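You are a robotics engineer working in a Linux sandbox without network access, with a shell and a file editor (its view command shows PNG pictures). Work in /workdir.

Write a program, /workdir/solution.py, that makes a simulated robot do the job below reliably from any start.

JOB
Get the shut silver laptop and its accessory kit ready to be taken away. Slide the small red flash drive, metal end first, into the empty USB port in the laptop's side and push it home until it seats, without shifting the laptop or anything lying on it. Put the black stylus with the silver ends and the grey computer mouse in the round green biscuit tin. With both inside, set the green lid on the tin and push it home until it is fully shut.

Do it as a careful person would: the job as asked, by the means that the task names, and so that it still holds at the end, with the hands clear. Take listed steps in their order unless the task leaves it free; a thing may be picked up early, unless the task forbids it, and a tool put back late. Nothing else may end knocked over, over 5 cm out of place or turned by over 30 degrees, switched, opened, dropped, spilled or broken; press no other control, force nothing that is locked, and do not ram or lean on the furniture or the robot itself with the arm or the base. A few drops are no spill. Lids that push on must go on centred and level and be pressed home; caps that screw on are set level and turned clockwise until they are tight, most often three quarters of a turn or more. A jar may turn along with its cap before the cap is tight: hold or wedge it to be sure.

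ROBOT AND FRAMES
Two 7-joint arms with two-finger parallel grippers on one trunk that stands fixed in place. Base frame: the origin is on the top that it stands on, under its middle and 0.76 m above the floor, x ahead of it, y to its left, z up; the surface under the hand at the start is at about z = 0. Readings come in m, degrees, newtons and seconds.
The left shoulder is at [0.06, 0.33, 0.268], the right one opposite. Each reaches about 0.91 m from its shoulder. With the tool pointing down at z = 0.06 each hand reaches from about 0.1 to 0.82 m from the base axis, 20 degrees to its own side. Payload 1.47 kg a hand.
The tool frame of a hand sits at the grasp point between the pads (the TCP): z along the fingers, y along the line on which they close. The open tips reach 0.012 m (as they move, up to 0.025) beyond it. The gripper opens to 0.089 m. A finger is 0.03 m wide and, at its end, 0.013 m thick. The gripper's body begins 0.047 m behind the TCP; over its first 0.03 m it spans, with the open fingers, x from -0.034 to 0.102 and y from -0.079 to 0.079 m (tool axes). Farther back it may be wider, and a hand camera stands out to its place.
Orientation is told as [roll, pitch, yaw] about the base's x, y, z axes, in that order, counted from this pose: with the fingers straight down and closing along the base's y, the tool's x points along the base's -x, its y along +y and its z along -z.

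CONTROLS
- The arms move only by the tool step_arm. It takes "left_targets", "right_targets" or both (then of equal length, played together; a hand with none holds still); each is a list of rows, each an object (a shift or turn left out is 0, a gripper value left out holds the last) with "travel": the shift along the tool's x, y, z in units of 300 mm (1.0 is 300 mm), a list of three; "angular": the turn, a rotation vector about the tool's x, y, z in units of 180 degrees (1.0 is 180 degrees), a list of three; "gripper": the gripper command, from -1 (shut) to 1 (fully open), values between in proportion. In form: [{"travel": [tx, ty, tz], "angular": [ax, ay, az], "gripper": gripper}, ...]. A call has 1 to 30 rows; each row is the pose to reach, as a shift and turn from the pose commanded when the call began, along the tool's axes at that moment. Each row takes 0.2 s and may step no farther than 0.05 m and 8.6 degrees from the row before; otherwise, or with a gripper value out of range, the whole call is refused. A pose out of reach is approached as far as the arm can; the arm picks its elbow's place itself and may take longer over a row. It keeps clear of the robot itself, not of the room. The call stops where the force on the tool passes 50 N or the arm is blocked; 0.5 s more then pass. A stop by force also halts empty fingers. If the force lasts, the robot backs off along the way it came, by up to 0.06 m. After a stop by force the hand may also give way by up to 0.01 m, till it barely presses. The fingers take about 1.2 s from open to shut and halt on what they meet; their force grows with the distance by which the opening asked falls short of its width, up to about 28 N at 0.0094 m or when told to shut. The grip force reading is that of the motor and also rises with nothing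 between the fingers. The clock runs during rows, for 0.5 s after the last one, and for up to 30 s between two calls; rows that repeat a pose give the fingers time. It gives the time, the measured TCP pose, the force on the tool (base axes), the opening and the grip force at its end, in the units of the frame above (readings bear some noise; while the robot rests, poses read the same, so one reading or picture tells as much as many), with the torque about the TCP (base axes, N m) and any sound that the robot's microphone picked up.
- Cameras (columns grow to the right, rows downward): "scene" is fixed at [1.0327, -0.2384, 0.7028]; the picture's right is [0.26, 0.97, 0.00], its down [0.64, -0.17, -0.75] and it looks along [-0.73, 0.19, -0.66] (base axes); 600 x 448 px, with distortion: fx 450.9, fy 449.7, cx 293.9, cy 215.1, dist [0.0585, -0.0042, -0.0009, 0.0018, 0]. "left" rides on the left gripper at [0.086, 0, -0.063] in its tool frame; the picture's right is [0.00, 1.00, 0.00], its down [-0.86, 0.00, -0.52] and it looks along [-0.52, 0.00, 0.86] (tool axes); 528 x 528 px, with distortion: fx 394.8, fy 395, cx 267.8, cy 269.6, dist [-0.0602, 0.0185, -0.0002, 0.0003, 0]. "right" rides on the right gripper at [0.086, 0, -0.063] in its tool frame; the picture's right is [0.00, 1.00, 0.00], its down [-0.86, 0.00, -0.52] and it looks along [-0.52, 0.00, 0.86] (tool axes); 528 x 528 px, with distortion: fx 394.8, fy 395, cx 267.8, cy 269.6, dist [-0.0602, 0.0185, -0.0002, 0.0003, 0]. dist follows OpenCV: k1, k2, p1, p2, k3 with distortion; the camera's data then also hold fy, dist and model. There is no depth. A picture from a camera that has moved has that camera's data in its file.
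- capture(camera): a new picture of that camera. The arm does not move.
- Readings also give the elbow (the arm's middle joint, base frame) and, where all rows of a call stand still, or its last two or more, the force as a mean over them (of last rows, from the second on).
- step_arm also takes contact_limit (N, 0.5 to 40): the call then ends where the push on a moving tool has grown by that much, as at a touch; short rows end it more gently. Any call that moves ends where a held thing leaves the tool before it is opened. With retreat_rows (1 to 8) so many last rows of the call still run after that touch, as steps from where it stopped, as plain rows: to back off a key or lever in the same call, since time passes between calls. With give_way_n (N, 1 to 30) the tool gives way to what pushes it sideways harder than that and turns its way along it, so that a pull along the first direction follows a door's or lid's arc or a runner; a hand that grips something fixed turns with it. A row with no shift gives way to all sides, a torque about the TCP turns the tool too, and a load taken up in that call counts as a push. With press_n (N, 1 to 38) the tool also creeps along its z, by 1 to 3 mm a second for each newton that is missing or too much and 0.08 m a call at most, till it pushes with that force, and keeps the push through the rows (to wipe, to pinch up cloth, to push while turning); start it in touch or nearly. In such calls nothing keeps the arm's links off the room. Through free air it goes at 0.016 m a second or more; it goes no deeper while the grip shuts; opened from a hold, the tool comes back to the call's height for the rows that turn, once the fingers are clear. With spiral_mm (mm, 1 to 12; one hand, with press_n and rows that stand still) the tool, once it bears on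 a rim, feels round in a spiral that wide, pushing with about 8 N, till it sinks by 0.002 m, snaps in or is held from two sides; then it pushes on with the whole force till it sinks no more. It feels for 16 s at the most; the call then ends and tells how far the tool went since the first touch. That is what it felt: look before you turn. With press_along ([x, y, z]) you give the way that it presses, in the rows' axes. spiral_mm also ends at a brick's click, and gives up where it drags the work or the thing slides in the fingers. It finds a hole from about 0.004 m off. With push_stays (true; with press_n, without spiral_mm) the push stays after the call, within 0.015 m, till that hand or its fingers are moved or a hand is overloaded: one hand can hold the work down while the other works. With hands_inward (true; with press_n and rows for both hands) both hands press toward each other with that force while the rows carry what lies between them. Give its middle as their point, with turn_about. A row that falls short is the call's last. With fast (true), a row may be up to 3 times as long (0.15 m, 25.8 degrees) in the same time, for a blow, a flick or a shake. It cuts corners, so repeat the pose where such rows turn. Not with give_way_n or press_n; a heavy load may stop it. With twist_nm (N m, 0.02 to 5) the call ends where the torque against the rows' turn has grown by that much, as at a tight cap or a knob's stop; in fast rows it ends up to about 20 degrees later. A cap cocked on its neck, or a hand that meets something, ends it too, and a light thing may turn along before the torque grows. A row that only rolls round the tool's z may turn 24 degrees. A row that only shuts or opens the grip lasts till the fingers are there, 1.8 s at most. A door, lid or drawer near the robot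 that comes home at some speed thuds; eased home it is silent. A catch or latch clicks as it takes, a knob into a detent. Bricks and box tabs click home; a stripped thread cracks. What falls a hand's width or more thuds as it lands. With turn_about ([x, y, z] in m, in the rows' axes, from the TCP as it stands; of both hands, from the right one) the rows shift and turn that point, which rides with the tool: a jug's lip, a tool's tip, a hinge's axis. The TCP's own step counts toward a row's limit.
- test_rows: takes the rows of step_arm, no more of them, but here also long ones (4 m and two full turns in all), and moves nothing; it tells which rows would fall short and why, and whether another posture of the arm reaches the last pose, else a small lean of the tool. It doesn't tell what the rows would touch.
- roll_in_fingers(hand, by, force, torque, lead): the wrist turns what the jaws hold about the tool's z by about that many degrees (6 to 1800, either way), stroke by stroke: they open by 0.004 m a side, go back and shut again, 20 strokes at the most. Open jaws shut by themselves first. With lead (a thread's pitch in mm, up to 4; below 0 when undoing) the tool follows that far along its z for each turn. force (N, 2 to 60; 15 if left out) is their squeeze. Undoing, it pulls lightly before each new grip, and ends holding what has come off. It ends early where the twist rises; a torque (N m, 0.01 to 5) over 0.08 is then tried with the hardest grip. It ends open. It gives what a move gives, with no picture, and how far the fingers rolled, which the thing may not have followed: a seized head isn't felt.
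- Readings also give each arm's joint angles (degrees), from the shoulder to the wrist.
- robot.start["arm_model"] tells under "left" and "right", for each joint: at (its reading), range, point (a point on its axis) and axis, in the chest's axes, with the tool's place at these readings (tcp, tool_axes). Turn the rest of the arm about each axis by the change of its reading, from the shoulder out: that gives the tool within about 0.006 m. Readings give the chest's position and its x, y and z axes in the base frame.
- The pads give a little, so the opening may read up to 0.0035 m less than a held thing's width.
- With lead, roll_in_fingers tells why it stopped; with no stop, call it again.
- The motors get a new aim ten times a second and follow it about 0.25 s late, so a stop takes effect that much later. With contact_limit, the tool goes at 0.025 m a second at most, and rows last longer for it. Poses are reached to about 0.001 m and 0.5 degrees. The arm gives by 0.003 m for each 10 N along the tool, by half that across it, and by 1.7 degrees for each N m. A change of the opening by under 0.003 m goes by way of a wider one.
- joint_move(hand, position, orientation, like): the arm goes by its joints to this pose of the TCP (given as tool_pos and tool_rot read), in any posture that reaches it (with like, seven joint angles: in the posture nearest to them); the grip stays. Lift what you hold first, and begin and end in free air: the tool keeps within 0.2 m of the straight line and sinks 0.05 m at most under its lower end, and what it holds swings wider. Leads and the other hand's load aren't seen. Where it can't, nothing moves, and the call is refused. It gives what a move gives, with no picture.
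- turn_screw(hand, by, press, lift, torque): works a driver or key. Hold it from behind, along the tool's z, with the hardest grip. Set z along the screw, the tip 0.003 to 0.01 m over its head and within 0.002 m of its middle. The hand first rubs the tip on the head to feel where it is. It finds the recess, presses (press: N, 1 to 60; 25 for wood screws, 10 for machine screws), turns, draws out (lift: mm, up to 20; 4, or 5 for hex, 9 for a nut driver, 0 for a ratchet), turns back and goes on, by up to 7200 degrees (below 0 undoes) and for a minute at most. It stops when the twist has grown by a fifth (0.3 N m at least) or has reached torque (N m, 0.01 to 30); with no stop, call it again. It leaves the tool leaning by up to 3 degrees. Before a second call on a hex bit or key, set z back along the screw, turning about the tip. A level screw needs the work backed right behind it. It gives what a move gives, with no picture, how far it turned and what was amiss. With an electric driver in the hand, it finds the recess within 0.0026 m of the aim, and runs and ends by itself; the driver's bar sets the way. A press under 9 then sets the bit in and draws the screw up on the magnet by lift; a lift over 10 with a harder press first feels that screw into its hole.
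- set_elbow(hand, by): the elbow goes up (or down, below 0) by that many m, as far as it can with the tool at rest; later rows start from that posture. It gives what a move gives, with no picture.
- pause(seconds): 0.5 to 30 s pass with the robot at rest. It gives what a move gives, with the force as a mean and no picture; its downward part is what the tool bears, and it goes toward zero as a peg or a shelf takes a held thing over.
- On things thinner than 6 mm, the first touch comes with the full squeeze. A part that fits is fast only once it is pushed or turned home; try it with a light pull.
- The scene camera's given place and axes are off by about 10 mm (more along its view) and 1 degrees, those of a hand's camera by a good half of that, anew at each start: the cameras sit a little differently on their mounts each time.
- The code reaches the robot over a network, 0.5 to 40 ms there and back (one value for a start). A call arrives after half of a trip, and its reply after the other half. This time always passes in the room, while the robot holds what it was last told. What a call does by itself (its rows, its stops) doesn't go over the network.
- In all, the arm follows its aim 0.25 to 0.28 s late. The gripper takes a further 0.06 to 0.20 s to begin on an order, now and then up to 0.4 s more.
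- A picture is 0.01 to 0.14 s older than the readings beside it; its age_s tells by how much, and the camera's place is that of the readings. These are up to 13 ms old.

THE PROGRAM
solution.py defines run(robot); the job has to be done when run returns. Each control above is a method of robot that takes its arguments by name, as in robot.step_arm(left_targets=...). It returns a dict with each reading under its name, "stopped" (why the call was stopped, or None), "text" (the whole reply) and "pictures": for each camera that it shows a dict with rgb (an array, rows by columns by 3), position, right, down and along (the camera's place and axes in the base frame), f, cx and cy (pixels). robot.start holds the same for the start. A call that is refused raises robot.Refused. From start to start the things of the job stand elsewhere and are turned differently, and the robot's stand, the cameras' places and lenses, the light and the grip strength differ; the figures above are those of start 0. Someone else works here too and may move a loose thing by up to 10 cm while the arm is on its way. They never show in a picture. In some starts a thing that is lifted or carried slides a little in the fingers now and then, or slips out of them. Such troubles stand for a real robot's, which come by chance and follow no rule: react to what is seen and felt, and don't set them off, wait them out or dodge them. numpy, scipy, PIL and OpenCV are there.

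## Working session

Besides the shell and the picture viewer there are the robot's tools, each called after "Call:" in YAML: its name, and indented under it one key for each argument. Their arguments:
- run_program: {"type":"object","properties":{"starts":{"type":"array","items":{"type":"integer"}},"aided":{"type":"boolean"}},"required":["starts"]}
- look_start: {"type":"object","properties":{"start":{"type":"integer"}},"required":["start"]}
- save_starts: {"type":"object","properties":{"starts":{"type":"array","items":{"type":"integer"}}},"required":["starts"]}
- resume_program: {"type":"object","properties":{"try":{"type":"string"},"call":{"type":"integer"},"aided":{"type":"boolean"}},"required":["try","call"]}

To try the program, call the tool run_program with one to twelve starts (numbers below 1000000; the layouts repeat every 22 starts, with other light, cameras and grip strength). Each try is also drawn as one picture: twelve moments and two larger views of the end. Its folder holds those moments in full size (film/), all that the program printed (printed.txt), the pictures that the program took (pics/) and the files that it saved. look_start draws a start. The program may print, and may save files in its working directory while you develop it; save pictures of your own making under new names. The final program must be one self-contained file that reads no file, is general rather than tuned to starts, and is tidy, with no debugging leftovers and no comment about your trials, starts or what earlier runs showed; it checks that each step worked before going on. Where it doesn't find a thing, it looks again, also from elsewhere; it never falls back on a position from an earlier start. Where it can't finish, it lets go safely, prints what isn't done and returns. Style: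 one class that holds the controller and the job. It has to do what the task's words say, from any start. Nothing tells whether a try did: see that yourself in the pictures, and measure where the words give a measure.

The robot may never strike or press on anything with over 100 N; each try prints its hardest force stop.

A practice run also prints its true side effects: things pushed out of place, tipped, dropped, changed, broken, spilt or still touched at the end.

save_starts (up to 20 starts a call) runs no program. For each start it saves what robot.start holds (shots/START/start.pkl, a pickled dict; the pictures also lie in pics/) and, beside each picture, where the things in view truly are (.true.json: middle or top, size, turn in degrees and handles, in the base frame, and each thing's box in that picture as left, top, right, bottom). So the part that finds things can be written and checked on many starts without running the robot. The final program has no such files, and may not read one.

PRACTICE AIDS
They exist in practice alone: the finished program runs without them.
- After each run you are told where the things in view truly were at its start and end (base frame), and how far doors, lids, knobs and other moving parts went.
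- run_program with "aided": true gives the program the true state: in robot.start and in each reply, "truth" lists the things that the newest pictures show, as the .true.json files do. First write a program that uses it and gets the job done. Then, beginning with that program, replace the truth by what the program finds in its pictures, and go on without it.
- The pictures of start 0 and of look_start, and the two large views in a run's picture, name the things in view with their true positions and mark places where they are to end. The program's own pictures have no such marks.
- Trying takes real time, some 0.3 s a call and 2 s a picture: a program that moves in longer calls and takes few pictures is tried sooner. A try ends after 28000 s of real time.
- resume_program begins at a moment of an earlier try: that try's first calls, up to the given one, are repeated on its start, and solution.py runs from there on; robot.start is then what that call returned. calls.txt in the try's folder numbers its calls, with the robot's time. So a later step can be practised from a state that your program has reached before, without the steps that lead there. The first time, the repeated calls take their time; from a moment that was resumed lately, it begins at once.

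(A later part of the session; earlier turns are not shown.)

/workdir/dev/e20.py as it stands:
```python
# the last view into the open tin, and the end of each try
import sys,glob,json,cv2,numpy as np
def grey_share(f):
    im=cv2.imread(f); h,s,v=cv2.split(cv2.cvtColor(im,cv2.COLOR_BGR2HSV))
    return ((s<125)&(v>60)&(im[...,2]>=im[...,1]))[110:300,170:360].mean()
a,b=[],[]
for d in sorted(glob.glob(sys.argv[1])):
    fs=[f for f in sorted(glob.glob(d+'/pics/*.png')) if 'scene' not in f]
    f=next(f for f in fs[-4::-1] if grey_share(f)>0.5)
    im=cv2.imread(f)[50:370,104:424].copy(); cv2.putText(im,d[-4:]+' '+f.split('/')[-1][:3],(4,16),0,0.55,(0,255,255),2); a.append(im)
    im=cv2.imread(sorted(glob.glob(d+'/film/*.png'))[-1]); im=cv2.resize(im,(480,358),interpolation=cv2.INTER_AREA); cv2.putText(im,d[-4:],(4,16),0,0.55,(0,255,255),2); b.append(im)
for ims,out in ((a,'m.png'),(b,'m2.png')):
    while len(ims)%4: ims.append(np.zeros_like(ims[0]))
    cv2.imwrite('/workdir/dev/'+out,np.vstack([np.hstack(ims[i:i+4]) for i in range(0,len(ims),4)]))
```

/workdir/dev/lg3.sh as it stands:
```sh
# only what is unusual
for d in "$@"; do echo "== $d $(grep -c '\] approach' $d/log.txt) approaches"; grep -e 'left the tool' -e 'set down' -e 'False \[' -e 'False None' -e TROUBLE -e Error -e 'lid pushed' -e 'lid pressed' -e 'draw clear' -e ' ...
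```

Call:
run_program:
  starts: [1300,1301,1302,1303,1304,1305,1306,1307,1308,1309,1310]

```text
start 1300: the program ran to its end; ended at 297 s after 187 calls; force stops 0; side effects: none; picture: runs/072_start1300/film.png
truly, at the start (base frame, m): stylus middle [0.438, -0.164, 0.005], turned 97.0 degrees; tin top [0.281, 0.082, 0.004], turned -87.0 degrees; computer mouse middle [0.087, -0.175, 0.019], turned 151.0 degrees; biscuit tin middle [0.281, 0.082, 0.043], turned -87.0 degrees; memory card middle [0.342, -0.215, 0.001], turned -20.0 degrees; flash drive middle [0.486, -0.02, 0.004], turned -90.0 degrees; mug middle [0.48, -0.31, 0.053], turned 115.0 degrees; kitchen scale tare button middle [0.503, 0.235, 0.06], slid to -0.0 (shut 0.0, open 0.002); stylus stand middle [0.575, -0.21, 0.025], turned -90.0 degrees; stylus middle [0.262, -0.31, 0.005], turned -82.0 degrees; coaster middle [0.487, -0.326, 0.003], turned -90.0 degrees; pencil middle [0.669, -0.244, 0.089], turned -9.0 degrees; lid middle [0.28, 0.41, 0.017], turned -90.0 degrees; kitchen scale middle [0.589, 0.29, 0.053], turned -90.0 degrees; laptop lid middle [0.548, 0.25, 0.014], turned to -0.0 degrees (shut 0.0, open 105.0); pen middle [0.683, -0.272, 0.075], turned 49.0 degrees
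truly, at the end (base frame, m): biscuit tin middle [0.283, 0.08, 0.043], turned -87.0 degrees; memory card middle [0.625, 0.098, 0.009], turned 5.0 degrees; flash drive middle [0.654, 0.082, 0.009], turned 5.0 degrees; kitchen scale tare button middle [0.503, 0.235, 0.06], slid to -0.0 (shut 0.0, open 0.002); kitchen scale middle [0.589, 0.29, 0.053], turned -90.0 degrees; notebook middle [0.59, 0.29, 0.037], turned 0.0 degrees; laptop lid middle [0.548, 0.25, 0.014], turned to -0.0 degrees (shut 0.0, open 105.0); laptop middle [0.55, 0.25, 0.007], turned -85.0 degrees; notebook middle [0.59, 0.29, 0.025], turned 0.0 degrees; lid middle [0.283, 0.08, 0.088], turned -90.0 degrees; pencil middle [0.669, -0.244, 0.089], turned -9.0 degrees; pen middle [0.719, -0.228, 0.075], turned -132.0 degrees; marker pen middle [0.697, -0.233, 0.072], turned 37.0 degrees; stylus stand middle [0.575, -0.21, 0.025], turned -90.0 degrees; pen middle [0.683, -0.272, 0.075], turned 49.0 degrees; pen pot middle [0.7, -0.25, 0.049], turned -70.0 degrees
truly, parts that move: kitchen scale tare button slides from 0 (shut) to 2 (open) mm: -0 at the start, -0 to -0 on the way, -0 at the end; laptop lid turns from 0 (shut) to 105 (open) degrees: -0 at the start, -0 to -0 on the way, -0 at the end; kitchen timer dial turns from 0 (shut) to 355 (open) degrees: 0 at the start, 0 to 0 on the way, 0 at the end
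The drive is plugged in, and the tin is shut with the stylus and the mouse inside.

start 1301: the program ran to its end; ended at 408 s after 279 calls; force stops 0; side effects: none; picture: runs/072_start1301/film.png
truly, at the start (base frame, m): stylus middle [0.544, 0.03, 0.005], turned 7.0 degrees; computer mouse middle [0.154, -0.195, 0.019], turned 127.0 degrees; biscuit tin middle [0.238, -0.015, 0.043], turned -93.0 degrees; kitchen scale tare button middle [0.503, 0.235, 0.06], slid to -0.0 (shut 0.0, open 0.002); kitchen scale middle [0.589, 0.29, 0.053], turned -90.0 degrees; memory card middle [0.342, -0.215, 0.001], turned -20.0 degrees; laptop lid middle [0.548, 0.25, 0.014], turned to -0.0 degrees (shut 0.0, open 105.0); notebook middle [0.59, 0.29, 0.037], turned 0.0 degrees; flash drive middle [0.486, -0.02, 0.004], turned -90.0 degrees; laptop middle [0.55, 0.25, 0.007], turned -85.0 degrees; notebook middle [0.59, 0.29, 0.025], turned 0.0 degrees; mug middle [0.48, -0.31, 0.053], turned 115.0 degrees; stylus stand middle [0.575, -0.21, 0.025], turned -90.0 degrees; memory card middle [0.625, 0.098, 0.009], turned 5.0 degrees; stylus middle [0.262, -0.31, 0.005], turned -82.0 degrees; pencil middle [0.669, -0.244, 0.089], turned -9.0 degrees
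truly, at the end (base frame, m): biscuit tin middle [0.237, -0.013, 0.043], turned -93.0 degrees; memory card middle [0.625, 0.098, 0.009], turned 5.0 degrees; flash drive middle [0.654, 0.082, 0.009], turned 5.0 degrees; kitchen scale tare button middle [0.503, 0.235, 0.06], slid to -0.0 (shut 0.0, open 0.002); kitchen scale middle [0.589, 0.29, 0.053], turned -90.0 degrees; notebook middle [0.59, 0.29, 0.037], turned 0.0 degrees; laptop lid middle [0.548, 0.25, 0.014], turned to -0.0 degrees (shut 0.0, open 105.0); laptop middle [0.55, 0.25, 0.007], turned -85.0 degrees; notebook middle [0.59, 0.29, 0.025], turned 0.0 degrees; pencil middle [0.669, -0.244, 0.089], turned -9.0 degrees; pen middle [0.719, -0.228, 0.075], turned -132.0 degrees; marker pen middle [0.697, -0.233, 0.072], turned 37.0 degrees; stylus stand middle [0.575, -0.21, 0.025], turned -90.0 degrees; pen pot middle [0.7, -0.25, 0.049], turned -70.0 degrees; lid middle [0.237, -0.013, 0.088], turned -88.0 degrees
truly, parts that move: kitchen scale tare button slides from 0 (shut) to 2 (open) mm: -0 at the start, -0 to -0 on the way, -0 at the end; laptop lid turns from 0 (shut) to 105 (open) degrees: -0 at the start, -0 to -0 on the way, -0 at the end; kitchen timer dial turns from 0 (shut) to 355 (open) degrees: 0 at the start, 0 to 0 on the way, 0 at the end
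The drive is plugged in, and the tin is shut with the stylus and the mouse inside.

start 1302: the program ran to its end; ended at 340 s after 211 calls; force stops 0; side effects: none; picture: runs/072_start1302/film.png
truly, at the start (base frame, m): stylus middle [0.343, 0.005, 0.005], turned -88.0 degrees; tin top [0.208, -0.008, 0.004], turned 83.0 degrees; computer mouse middle [0.455, -0.281, 0.019], turned -98.0 degrees; biscuit tin middle [0.208, -0.008, 0.043], turned 83.0 degrees; kitchen scale tare button middle [0.503, 0.135, 0.06], slid to -0.0 (shut 0.0, open 0.002); memory card middle [0.342, -0.315, 0.001], turned -20.0 degrees; flash drive middle [0.486, -0.12, 0.004], turned -90.0 degrees; mug middle [0.48, -0.41, 0.053], turned 115.0 degrees; stylus stand middle [0.575, -0.31, 0.025], turned -90.0 degrees; kitchen scale middle [0.589, 0.19, 0.053], turned -90.0 degrees; laptop lid middle [0.548, 0.15, 0.014], turned to -0.0 degrees (shut 0.0, open 105.0); pencil middle [0.669, -0.344, 0.089], turned -9.0 degrees; notebook middle [0.59, 0.19, 0.037], turned 0.0 degrees; laptop middle [0.55, 0.15, 0.007], turned -85.0 degrees; coaster middle [0.487, -0.426, 0.003], turned -90.0 degrees; notebook middle [0.59, 0.19, 0.025], turned 0.0 degrees
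truly, at the end (base frame, m): biscuit tin middle [0.208, -0.009, 0.043], turned 83.0 degrees; flash drive middle [0.654, -0.018, 0.009], turned 5.0 degrees; memory card middle [0.625, -0.002, 0.009], turned 5.0 degrees; kitchen scale tare button middle [0.503, 0.135, 0.06], slid to -0.0 (shut 0.0, open 0.002); kitchen scale middle [0.589, 0.19, 0.053], turned -90.0 degrees; laptop lid middle [0.548, 0.15, 0.014], turned to -0.0 degrees (shut 0.0, open 105.0); notebook middle [0.59, 0.19, 0.037], turned 0.0 degrees; laptop middle [0.55, 0.15, 0.007], turned -85.0 degrees; pencil middle [0.669, -0.344, 0.089], turned -9.0 degrees; notebook middle [0.59, 0.19, 0.025], turned 0.0 degrees; pen middle [0.719, -0.328, 0.075], turned -132.0 degrees; marker pen middle [0.697, -0.333, 0.072], turned 37.0 degrees; power bank middle [0.315, 0.77, 0.012], turned -90.0 degrees; pencil middle [0.732, -0.355, 0.089], turned 170.0 degrees; stylus stand middle [0.575, -0.31, 0.025], turned -90.0 degrees; pen middle [0.683, -0.372, 0.075], turned 49.0 degrees
truly, parts that move: kitchen scale tare button slides from 0 (shut) to 2 (open) mm: -0 at the start, -0 to -0 on the way, -0 at the end; laptop lid turns from 0 (shut) to 105 (open) degrees: -0 at the start, -0 to -0 on the way, -0 at the end; kitchen timer dial turns from 0 (shut) to 355 (open) degrees: 0 at the start, 0 to 0 on the way, 0 at the end
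The drive is plugged in, and the tin is shut with the stylus and the mouse inside.

start 1303: the program ran to its end; ended at 313 s after 190 calls; force stops 0; side effects: none; picture: runs/072_start1303/film.png
truly, at the start (base frame, m): stylus middle [0.162, -0.213, 0.005], turned -109.0 degrees; tin top [0.298, 0.012, 0.004], turned 174.0 degrees; computer mouse middle [0.373, -0.189, 0.019], turned -67.0 degrees; biscuit tin middle [0.298, 0.012, 0.043], turned 174.0 degrees; kitchen scale tare button middle [0.503, 0.135, 0.06], slid to -0.0 (shut 0.0, open 0.002); flash drive middle [0.486, -0.12, 0.004], turned -90.0 degrees; memory card middle [0.342, -0.315, 0.001], turned -20.0 degrees; kitchen scale middle [0.589, 0.19, 0.053], turned -90.0 degrees; stylus stand middle [0.575, -0.31, 0.025], turned -90.0 degrees; lid middle [0.28, 0.31, 0.017], turned -90.0 degrees; laptop lid middle [0.548, 0.15, 0.014], turned to -0.0 degrees (shut 0.0, open 105.0); pencil middle [0.669, -0.344, 0.089], turned -9.0 degrees; mug middle [0.48, -0.41, 0.053], turned 115.0 degrees; notebook middle [0.59, 0.19, 0.037], turned 0.0 degrees; laptop middle [0.55, 0.15, 0.007], turned -85.0 degrees; notebook middle [0.59, 0.19, 0.025], turned 0.0 degrees
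truly, at the end (base frame, m): biscuit tin middle [0.298, 0.012, 0.043], turned 174.0 degrees; memory card middle [0.625, -0.002, 0.009], turned 5.0 degrees; flash drive middle [0.654, -0.018, 0.009], turned 5.0 degrees; kitchen scale tare button middle [0.503, 0.135, 0.06], slid to -0.0 (shut 0.0, open 0.002); kitchen scale middle [0.589, 0.19, 0.053], turned -90.0 degrees; laptop lid middle [0.548, 0.15, 0.014], turned to -0.0 degrees (shut 0.0, open 105.0); notebook middle [0.59, 0.19, 0.037], turned 0.0 degrees; laptop middle [0.55, 0.15, 0.007], turned -85.0 degrees; notebook middle [0.59, 0.19, 0.025], turned 0.0 degrees; pencil middle [0.669, -0.344, 0.089], turned -9.0 degrees; pen middle [0.719, -0.328, 0.075], turned -132.0 degrees; marker pen middle [0.697, -0.333, 0.072], turned 37.0 degrees; lid middle [0.298, 0.012, 0.088], turned -90.0 degrees; stylus stand middle [0.575, -0.31, 0.025], turned -90.0 degrees; pen middle [0.683, -0.372, 0.075], turned 49.0 degrees; pen pot middle [0.7, -0.35, 0.049], turned -70.0 degrees
truly, parts that move: kitchen scale tare button slides from 0 (shut) to 2 (open) mm: -0 at the start, -0 to -0 on the way, -0 at the end; laptop lid turns from 0 (shut) to 105 (open) degrees: -0 at the start, -0 to -0 on the way, -0 at the end; kitchen timer dial turns from 0 (shut) to 355 (open) degrees: 0 at the start, 0 to 0 on the way, 0 at the end
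The drive is plugged in, and the tin is shut with the stylus and the mouse inside.

start 1304: the program ran to its end; ended at 312 s after 199 calls; force stops 0; side effects: none; picture: runs/072_start1304/film.png
truly, at the start (base frame, m): stylus middle [0.576, -0.01, 0.005], turned -29.0 degrees; computer mouse middle [0.169, -0.222, 0.019], turned -21.0 degrees; biscuit tin middle [0.278, 0.163, 0.043], turned -90.0 degrees; kitchen scale tare button middle [0.503, 0.335, 0.06], slid to -0.0 (shut 0.0, open 0.002); kitchen scale middle [0.589, 0.39, 0.053], turned -90.0 degrees; laptop lid middle [0.548, 0.35, 0.014], turned to -0.0 degrees (shut 0.0, open 105.0); notebook middle [0.59, 0.39, 0.037], turned 0.0 degrees; laptop middle [0.55, 0.35, 0.007], turned -85.0 degrees; notebook middle [0.59, 0.39, 0.025], turned 0.0 degrees; memory card middle [0.625, 0.198, 0.009], turned 5.0 degrees; flash drive middle [0.486, 0.08, 0.004], turned -90.0 degrees; lid middle [0.28, 0.51, 0.017], turned -90.0 degrees; pencil middle [0.669, -0.144, 0.089], turned -9.0 degrees; stylus stand middle [0.575, -0.11, 0.025], turned -90.0 degrees; mug middle [0.48, -0.21, 0.053], turned 115.0 degrees; pen middle [0.683, -0.172, 0.075], turned 49.0 degrees
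truly, at the end (base frame, m): biscuit tin middle [0.278, 0.162, 0.043], turned -90.0 degrees; memory card middle [0.625, 0.198, 0.009], turned 5.0 degrees; flash drive middle [0.654, 0.182, 0.009], turned 5.0 degrees; kitchen scale tare button middle [0.503, 0.335, 0.06], slid to -0.0 (shut 0.0, open 0.002); kitchen scale middle [0.589, 0.39, 0.053], turned -90.0 degrees; notebook middle [0.59, 0.39, 0.037], turned 0.0 degrees; laptop lid middle [0.548, 0.35, 0.014], turned to -0.0 degrees (shut 0.0, open 105.0); laptop middle [0.55, 0.35, 0.007], turned -85.0 degrees; notebook middle [0.59, 0.39, 0.025], turned 0.0 degrees; lid middle [0.278, 0.162, 0.088], turned -90.0 degrees; pencil middle [0.669, -0.144, 0.089], turned -9.0 degrees; pen middle [0.719, -0.128, 0.075], turned -132.0 degrees; marker pen middle [0.697, -0.133, 0.072], turned 37.0 degrees; stylus stand middle [0.575, -0.11, 0.025], turned -90.0 degrees; pencil middle [0.732, -0.155, 0.089], turned 170.0 degrees; pen middle [0.683, -0.172, 0.075], turned 49.0 degrees
truly, parts that move: kitchen scale tare button slides from 0 (shut) to 2 (open) mm: -0 at the start, -0 to -0 on the way, -0 at the end; laptop lid turns from 0 (shut) to 105 (open) degrees: -0 at the start, -0 to -0 on the way, -0 at the end; kitchen timer dial turns from 0 (shut) to 355 (open) degrees: 0 at the start, 0 to 0 on the way, 0 at the end
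The drive is plugged in, and the tin is shut with the stylus and the mouse inside.

start 1305: the program ran to its end; ended at 344 s after 224 calls; force stops 0; side effects: none; picture: runs/072_start1305/film.png
truly, at the start (base frame, m): stylus middle [0.523, -0.151, 0.005], turned -39.0 degrees; tin top [0.24, 0.078, 0.004], turned 101.0 degrees; computer mouse middle [0.032, -0.205, 0.019], turned 70.0 degrees; biscuit tin middle [0.24, 0.078, 0.043], turned 101.0 degrees; kitchen scale tare button middle [0.453, 0.185, 0.06], slid to -0.0 (shut 0.0, open 0.002); kitchen scale middle [0.539, 0.24, 0.053], turned -90.0 degrees; notebook middle [0.54, 0.24, 0.037], turned 0.0 degrees; notebook middle [0.54, 0.24, 0.025], turned 0.0 degrees; laptop lid middle [0.498, 0.2, 0.014], turned to -0.0 degrees (shut 0.0, open 105.0); laptop middle [0.5, 0.2, 0.007], turned -85.0 degrees; flash drive middle [0.436, -0.07, 0.004], turned -90.0 degrees; memory card middle [0.292, -0.265, 0.001], turned -20.0 degrees; mug middle [0.43, -0.36, 0.053], turned 115.0 degrees; stylus stand middle [0.525, -0.26, 0.025], turned -90.0 degrees; pencil middle [0.619, -0.294, 0.089], turned -9.0 degrees; memory card middle [0.575, 0.048, 0.009], turned 5.0 degrees
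truly, at the end (base frame, m): biscuit tin middle [0.24, 0.078, 0.043], turned 101.0 degrees; memory card middle [0.575, 0.048, 0.009], turned 5.0 degrees; flash drive middle [0.603, 0.032, 0.009], turned 5.0 degrees; kitchen scale tare button middle [0.453, 0.185, 0.06], slid to -0.0 (shut 0.0, open 0.002); kitchen scale middle [0.539, 0.24, 0.053], turned -90.0 degrees; notebook middle [0.54, 0.24, 0.037], turned 0.0 degrees; laptop lid middle [0.498, 0.2, 0.014], turned to -0.0 degrees (shut 0.0, open 105.0); laptop middle [0.5, 0.2, 0.007], turned -85.0 degrees; notebook middle [0.54, 0.24, 0.025], turned 0.0 degrees; lid middle [0.24, 0.078, 0.088], turned -90.0 degrees; pencil middle [0.619, -0.294, 0.089], turned -9.0 degrees; pen middle [0.669, -0.278, 0.075], turned -132.0 degrees; marker pen middle [0.647, -0.283, 0.072], turned 37.0 degrees; stylus stand middle [0.525, -0.26, 0.025], turned -90.0 degrees; pencil middle [0.682, -0.305, 0.089], turned 170.0 degrees; pen middle [0.633, -0.322, 0.075], turned 49.0 degrees
truly, parts that move: kitchen scale tare button slides from 0 (shut) to 2 (open) mm: -0 at the start, -0 to -0 on the way, -0 at the end; laptop lid turns from 0 (shut) to 105 (open) degrees: -0 at the start, -0 to -0 on the way, -0 at the end; kitchen timer dial turns from 0 (shut) to 355 (open) degrees: 0 at the start, 0 to 0 on the way, 0 at the end
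The drive is plugged in, and the tin is shut with the stylus and the mouse inside.

start 1306: the program ran to its end; ended at 348 s after 227 calls; force stops 0; side effects: none; picture: runs/072_start1306/film.png
truly, at the start (base frame, m): stylus middle [0.64, -0.207, 0.005], turned 19.0 degrees; tin top [0.212, 0.019, 0.004], turned 166.0 degrees; computer mouse middle [0.198, -0.255, 0.019], turned -29.0 degrees; biscuit tin middle [0.212, 0.019, 0.043], turned 166.0 degrees; kitchen scale tare button middle [0.503, 0.085, 0.06], slid to -0.0 (shut 0.0, open 0.002); kitchen scale middle [0.589, 0.14, 0.053], turned -90.0 degrees; flash drive middle [0.486, -0.17, 0.004], turned -90.0 degrees; lid middle [0.28, 0.26, 0.017], turned -90.0 degrees; laptop lid middle [0.548, 0.1, 0.014], turned to -0.0 degrees (shut 0.0, open 105.0); notebook middle [0.59, 0.14, 0.037], turned 0.0 degrees; notebook middle [0.59, 0.14, 0.025], turned 0.0 degrees; laptop middle [0.55, 0.1, 0.007], turned -85.0 degrees; memory card middle [0.342, -0.365, 0.001], turned -20.0 degrees; mug middle [0.48, -0.46, 0.053], turned 115.0 degrees
truly, at the end (base frame, m): biscuit tin middle [0.212, 0.019, 0.043], turned 166.0 degrees; memory card middle [0.625, -0.052, 0.009], turned 5.0 degrees; flash drive middle [0.654, -0.068, 0.009], turned 5.0 degrees; kitchen scale tare button middle [0.503, 0.085, 0.06], slid to -0.0 (shut 0.0, open 0.002); kitchen scale middle [0.589, 0.14, 0.053], turned -90.0 degrees; laptop lid middle [0.548, 0.1, 0.014], turned to -0.0 degrees (shut 0.0, open 105.0); notebook middle [0.59, 0.14, 0.037], turned 0.0 degrees; laptop middle [0.55, 0.1, 0.007], turned -85.0 degrees; notebook middle [0.59, 0.14, 0.025], turned 0.0 degrees; pencil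 middle [0.669, -0.394, 0.089], turned -9.0 degrees; pen middle [0.719, -0.378, 0.075], turned -132.0 degrees; marker pen middle [0.697, -0.383, 0.072], turned 37.0 degrees; stylus stand middle [0.575, -0.36, 0.025], turned -90.0 degrees; pencil middle [0.732, -0.405, 0.089], turned 170.0 degrees; pen middle [0.683, -0.422, 0.075], turned 49.0 degrees; pen pot middle [0.7, -0.399, 0.049], turned -70.0 degrees
truly, parts that move: kitchen scale tare button slides from 0 (shut) to 2 (open) mm: -0 at the start, -0 to -0 on the way, -0 at the end; laptop lid turns from 0 (shut) to 105 (open) degrees: -0 at the start, -0 to -0 on the way, -0 at the end; kitchen timer dial turns from 0 (shut) to 355 (open) degrees: 0 at the start, 0 to 0 on the way, 0 at the end
The drive is plugged in, and the tin is shut with the stylus and the mouse inside.

start 1307: the program ran to its end; ended at 345 s after 220 calls; force stops 0; side effects: none; picture: runs/072_start1307/film.png
truly, at the start (base frame, m): stylus middle [0.576, -0.193, 0.005], turned -48.0 degrees; tin top [0.204, 0.061, 0.004], turned -114.0 degrees; computer mouse middle [0.073, -0.194, 0.019], turned 179.0 degrees; biscuit tin middle [0.204, 0.061, 0.043], turned -114.0 degrees; kitchen scale tare button middle [0.453, 0.135, 0.06], slid to -0.0 (shut 0.0, open 0.002); kitchen scale middle [0.539, 0.19, 0.053], turned -90.0 degrees; notebook middle [0.54, 0.19, 0.037], turned 0.0 degrees; laptop lid middle [0.498, 0.15, 0.014], turned to -0.0 degrees (shut 0.0, open 105.0); notebook middle [0.54, 0.19, 0.025], turned 0.0 degrees; laptop middle [0.5, 0.15, 0.007], turned -85.0 degrees; lid middle [0.23, 0.31, 0.017], turned -90.0 degrees; memory card middle [0.575, -0.002, 0.009], turned 5.0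 degrees; flash drive middle [0.436, -0.12, 0.004], turned -90.0 degrees; memory card middle [0.292, -0.315, 0.001], turned -20.0 degrees; mug middle [0.43, -0.41, 0.053], turned 115.0 degrees; stylus stand middle [0.525, -0.31, 0.025], turned -90.0 degrees
truly, at the end (base frame, m): biscuit tin middle [0.204, 0.061, 0.043], turned -114.0 degrees; flash drive middle [0.604, -0.018, 0.009], turned 5.0 degrees; memory card middle [0.575, -0.002, 0.009], turned 5.0 degrees; kitchen scale tare button middle [0.453, 0.135, 0.06], slid to -0.0 (shut 0.0, open 0.002); folded glasses middle [0.178, 0.87, 0.021], turned -86.0 degrees; kitchen scale middle [0.539, 0.19, 0.053], turned -90.0 degrees; laptop lid middle [0.498, 0.15, 0.014], turned to -0.0 degrees (shut 0.0, open 105.0); notebook middle [0.54, 0.19, 0.037], turned 0.0 degrees; power bank middle [0.265, 0.77, 0.012], turned -90.0 degrees; laptop middle [0.5, 0.15, 0.007], turned -85.0 degrees; notebook middle [0.54, 0.19, 0.025], turned 0.0 degrees; pencil middle [0.619, -0.344, 0.089], turned -9.0 degrees; pen middle [0.669, -0.328, 0.075], turned -132.0 degrees; marker pen middle [0.647, -0.333, 0.072], turned 37.0 degrees; pencil middle [0.682, -0.355, 0.089], turned 170.0 degrees; stylus stand middle [0.525, -0.31, 0.025], turned -90.0 degrees
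truly, parts that move: kitchen scale tare button slides from 0 (shut) to 2 (open) mm: -0 at the start, -0 to -0 on the way, -0 at the end; laptop lid turns from 0 (shut) to 105 (open) degrees: -0 at the start, -0 to -0 on the way, -0 at the end; kitchen timer dial turns from 0 (shut) to 355 (open) degrees: 0 at the start, 0 to 0 on the way, 0 at the end
The drive is plugged in, and the tin is shut with the stylus and the mouse inside.

start 1308: the program ran to its end; ended at 400 s after 263 calls; force stops 0; side effects: none; picture: runs/072_start1308/film.png
truly, at the start (base frame, m): stylus middle [0.399, -0.213, 0.005], turned -11.0 degrees; tin top [0.18, -0.001, 0.004], turned -87.0 degrees; computer mouse middle [0.072, -0.189, 0.019], turned 112.0 degrees; biscuit tin middle [0.18, -0.001, 0.043], turned -87.0 degrees; kitchen scale tare button middle [0.503, 0.135, 0.06], slid to -0.0 (shut 0.0, open 0.002); memory card middle [0.342, -0.315, 0.001], turned -20.0 degrees; kitchen scale middle [0.589, 0.19, 0.053], turned -90.0 degrees; flash drive middle [0.486, -0.12, 0.004], turned -90.0 degrees; mug middle [0.48, -0.41, 0.053], turned 115.0 degrees; notebook middle [0.59, 0.19, 0.037], turned 0.0 degrees; laptop lid middle [0.548, 0.15, 0.014], turned to -0.0 degrees (shut 0.0, open 105.0); stylus stand middle [0.575, -0.31, 0.025], turned -90.0 degrees; notebook middle [0.59, 0.19, 0.025], turned 0.0 degrees; laptop middle [0.55, 0.15, 0.007], turned -85.0 degrees; pencil middle [0.669, -0.344, 0.089], turned -9.0 degrees; coaster middle [0.487, -0.426, 0.003], turned -90.0 degrees
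truly, at the end (base frame, m): biscuit tin middle [0.18, -0.001, 0.043], turned -87.0 degrees; flash drive middle [0.654, -0.018, 0.009], turned 5.0 degrees; memory card middle [0.625, -0.002, 0.009], turned 5.0 degrees; kitchen scale tare button middle [0.503, 0.135, 0.06], slid to -0.0 (shut 0.0, open 0.002); kitchen scale middle [0.589, 0.19, 0.053], turned -90.0 degrees; laptop lid middle [0.548, 0.15, 0.014], turned to -0.0 degrees (shut 0.0, open 105.0); notebook middle [0.59, 0.19, 0.037], turned 0.0 degrees; laptop middle [0.55, 0.15, 0.007], turned -85.0 degrees; notebook middle [0.59, 0.19, 0.025], turned 0.0 degrees; pencil middle [0.669, -0.344, 0.089], turned -9.0 degrees; pen middle [0.719, -0.328, 0.075], turned -132.0 degrees; marker pen middle [0.697, -0.333, 0.072], turned 37.0 degrees; pencil middle [0.732, -0.355, 0.089], turned 170.0 degrees; stylus stand middle [0.575, -0.31, 0.025], turned -90.0 degrees; pen middle [0.683, -0.372, 0.075], turned 49.0 degrees; pen middle [0.709, -0.376, 0.075], turned 111.0 degrees
truly, parts that move: kitchen scale tare button slides from 0 (shut) to 2 (open) mm: -0 at the start, -0 to -0 on the way, -0 at the end; laptop lid turns from 0 (shut) to 105 (open) degrees: -0 at the start, -0 to -0 on the way, -0 at the end; kitchen timer dial turns from 0 (shut) to 355 (open) degrees: 0 at the start, 0 to 0 on the way, 0 at the end
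The drive is plugged in, and the tin is shut with the stylus and the mouse inside.

start 1309: the program ran to its end; ended at 339 s after 224 calls; force stops 0; side effects: none; picture: runs/072_start1309/film.png
truly, at the start (base frame, m): stylus middle [0.472, -0.045, 0.005], turned -41.0 degrees; tin top [0.257, 0.177, 0.004], turned 174.0 degrees; computer mouse middle [0.102, -0.176, 0.019], turned -108.0 degrees; biscuit tin middle [0.257, 0.177, 0.043], turned 174.0 degrees; kitchen scale tare button middle [0.503, 0.335, 0.06], slid to -0.0 (shut 0.0, open 0.002); kitchen scale middle [0.589, 0.39, 0.053], turned -90.0 degrees; notebook middle [0.59, 0.39, 0.037], turned 0.0 degrees; lid middle [0.28, 0.51, 0.017], turned -90.0 degrees; memory card middle [0.342, -0.115, 0.001], turned -20.0 degrees; laptop lid middle [0.548, 0.35, 0.014], turned to -0.0 degrees (shut 0.0, open 105.0); notebook middle [0.59, 0.39, 0.025], turned 0.0 degrees; mug middle [0.48, -0.21, 0.053], turned 115.0 degrees; laptop middle [0.55, 0.35, 0.007], turned -85.0 degrees; flash drive middle [0.486, 0.08, 0.004], turned -90.0 degrees; stylus stand middle [0.575, -0.11, 0.025], turned -90.0 degrees; pencil middle [0.669, -0.144, 0.089], turned -9.0 degrees
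truly, at the end (base frame, m): biscuit tin middle [0.257, 0.177, 0.043], turned 174.0 degrees; memory card middle [0.625, 0.198, 0.009], turned 5.0 degrees; flash drive middle [0.654, 0.182, 0.009], turned 5.0 degrees; kitchen scale tare button middle [0.503, 0.335, 0.06], slid to -0.0 (shut 0.0, open 0.002); kitchen scale middle [0.589, 0.39, 0.053], turned -90.0 degrees; notebook middle [0.59, 0.39, 0.037], turned 0.0 degrees; laptop lid middle [0.548, 0.35, 0.014], turned to -0.0 degrees (shut 0.0, open 105.0); laptop middle [0.55, 0.35, 0.007], turned -85.0 degrees; notebook middle [0.59, 0.39, 0.025], turned 0.0 degrees; pencil middle [0.669, -0.144, 0.089], turned -9.0 degrees; pen middle [0.719, -0.128, 0.075], turned -132.0 degrees; marker pen middle [0.697, -0.133, 0.072], turned 37.0 degrees; lid middle [0.257, 0.177, 0.088], turned -90.0 degrees; stylus stand middle [0.575, -0.11, 0.025], turned -90.0 degrees; pencil middle [0.732, -0.155, 0.089], turned 170.0 degrees; pen middle [0.683, -0.172, 0.075], turned 49.0 degrees
truly, parts that move: kitchen scale tare button slides from 0 (shut) to 2 (open) mm: -0 at the start, -0 to -0 on the way, -0 at the end; laptop lid turns from 0 (shut) to 105 (open) degrees: -0 at the start, -0 to -0 on the way, -0 at the end; kitchen timer dial turns from 0 (shut) to 355 (open) degrees: 0 at the start, 0 to 0 on the way, 0 at the end
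The drive is plugged in, and the tin is shut with the stylus and the mouse inside.

start 1310: the program ran to its end; ended at 612 s after 422 calls; force stops 0; side effects: none; picture: runs/072_start1310/film.png
truly, at the start (base frame, m): stylus middle [0.319, -0.363, 0.005], turned -86.0 degrees; tin top [0.209, -0.152, 0.004], turned -172.0 degrees; computer mouse middle [0.106, -0.518, 0.019], turned -165.0 degrees; biscuit tin middle [0.209, -0.152, 0.043], turned -172.0 degrees; memory card middle [0.342, -0.515, 0.001], turned -20.0 degrees; mug middle [0.48, -0.61, 0.053], turned 115.0 degrees; stylus middle [0.262, -0.61, 0.005], turned -82.0 degrees; coaster middle [0.488, -0.626, 0.003], turned -90.0 degrees; flash drive middle [0.486, -0.32, 0.004], turned -90.0 degrees; stylus stand middle [0.575, -0.51, 0.025], turned -90.0 degrees; kitchen scale tare button middle [0.503, -0.065, 0.06], slid to -0.0 (shut 0.0, open 0.002); pencil middle [0.669, -0.544, 0.089], turned -9.0 degrees; lid middle [0.28, 0.11, 0.017], turned -90.0 degrees; teaspoon middle [0.5, -0.705, 0.007], turned -6.0 degrees; pen middle [0.683, -0.572, 0.075], turned 49.0 degrees; kitchen scale middle [0.589, -0.01, 0.053], turned -90.0 degrees
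truly, at the end (base frame, m): biscuit tin middle [0.208, -0.15, 0.043], turned -172.0 degrees; memory card middle [0.625, -0.202, 0.009], turned 5.0 degrees; flash drive middle [0.654, -0.218, 0.009], turned 5.0 degrees; kitchen scale tare button middle [0.503, -0.065, 0.06], slid to -0.0 (shut 0.0, open 0.002); kitchen scale middle [0.589, -0.01, 0.053], turned -90.0 degrees; laptop lid middle [0.548, -0.05, 0.014], turned to -0.0 degrees (shut 0.0, open 105.0); notebook middle [0.59, -0.01, 0.037], turned 0.0 degrees; laptop middle [0.55, -0.05, 0.007], turned -85.0 degrees; folded glasses middle [0.228, 0.67, 0.021], turned -86.0 degrees; notebook middle [0.59, -0.01, 0.025], turned 0.0 degrees; stylus stand middle [0.575, -0.51, 0.025], turned -90.0 degrees; power bank middle [0.315, 0.57, 0.012], turned -90.0 degrees
truly, parts that move: kitchen scale tare button slides from 0 (shut) to 2 (open) mm: -0 at the start, -0 to -0 on the way, -0 at the end; laptop lid turns from 0 (shut) to 105 (open) degrees: -0 at the start, -0 to -0 on the way, -0 at the end
The drive is plugged in, and the tin is shut with the stylus and the mouse inside.
```

```bash
cd /workdir; sh dev/lg3.sh runs/072_*; python3 dev/e20.py 'runs/072_*'
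```

```text
== runs/072_start1300 4 approaches
[270] lid pushed [ 0.0017 -0.001 0.0001 0. 0.1 -0.1 ] True
[275] lid pressed 0.0005
== runs/072_start1301 6 approaches
[114] set down drive True 0.0149
[288] stop left [ 0.3057 0.3751 0.1739 -150. 0. 0.4 ] the held thing left the tool None
[288] set down lid False 0.0
[387] lid pushed [-0.0007 0.0022 0.0025 -0.3 0.2 0. ] True
[392] lid pressed 0.0005
== runs/072_start1302 5 approaches
[127] set down drive True 0.0148
[317] lid pushed [ 0.0011 -0.0005 -0.0004 0. 0.1 0.1 ] True
[322] lid pressed 0.0006
== runs/072_start1303 4 approaches
[291] lid pushed [ 0.0007 -0.0003 0.0001 0. 0.1 0. ] True
[296] lid pressed 0.0007
== runs/072_start1304 4 approaches
[283] lid pushed [0.001 0.0004 0.0002 0. 0.1 0.1 ] True
[288] lid pressed 0.0007
== runs/072_start1305 5 approaches
[116] set down drive True 0.0148
[250] draw clear [-0.0024 0.0116]
[304] draw clear [0.0211 0.0037]
[317] lid pushed [-0.0001 0.0001 0. 0. 0. 0. ] True
[322] lid pressed 0.0006
== runs/072_start1306 5 approaches
[130] set down drive True 0.0149
[327] lid pushed [ 0.0011 -0.0005 -0.0003 0.4 0.2 0. ] True
[332] lid pressed 0.0004
== runs/072_start1307 5 approaches
[129] set down drive True 0.0146
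[259] draw clear [0.0011 0.0133]
[309] draw clear [ 0.0225 -0.0025]
[322] lid pushed [ 0.0011 -0.0007 0. 0. 0. 0. ] True
[328] lid pressed 0.0004
== runs/072_start1308 5 approaches
[377] lid pushed [ 0.0008 -0.0009 -0. 0. 0.1 0. ] True
[382] lid pressed 0.0008
== runs/072_start1309 5 approaches
[116] set down drive True 0.0147
[308] lid pushed [ 0.0005 -0. -0.0003 0. 0. 0. ] True
[314] lid pressed 0.0007
== runs/072_start1310 8 approaches
[118] set down drive True 0.0148
[478] stop right [ 0.2558 0.0175 0.175 -120.1 0.3 0.1 ] the held thing left the tool; the commanded pose is no
[478] set down lid False 0.0
[582] lid pushed [-0.0009 0.0016 0.0015 0. 0.3 0.1 ] True
[588] lid pressed 0.0004
```

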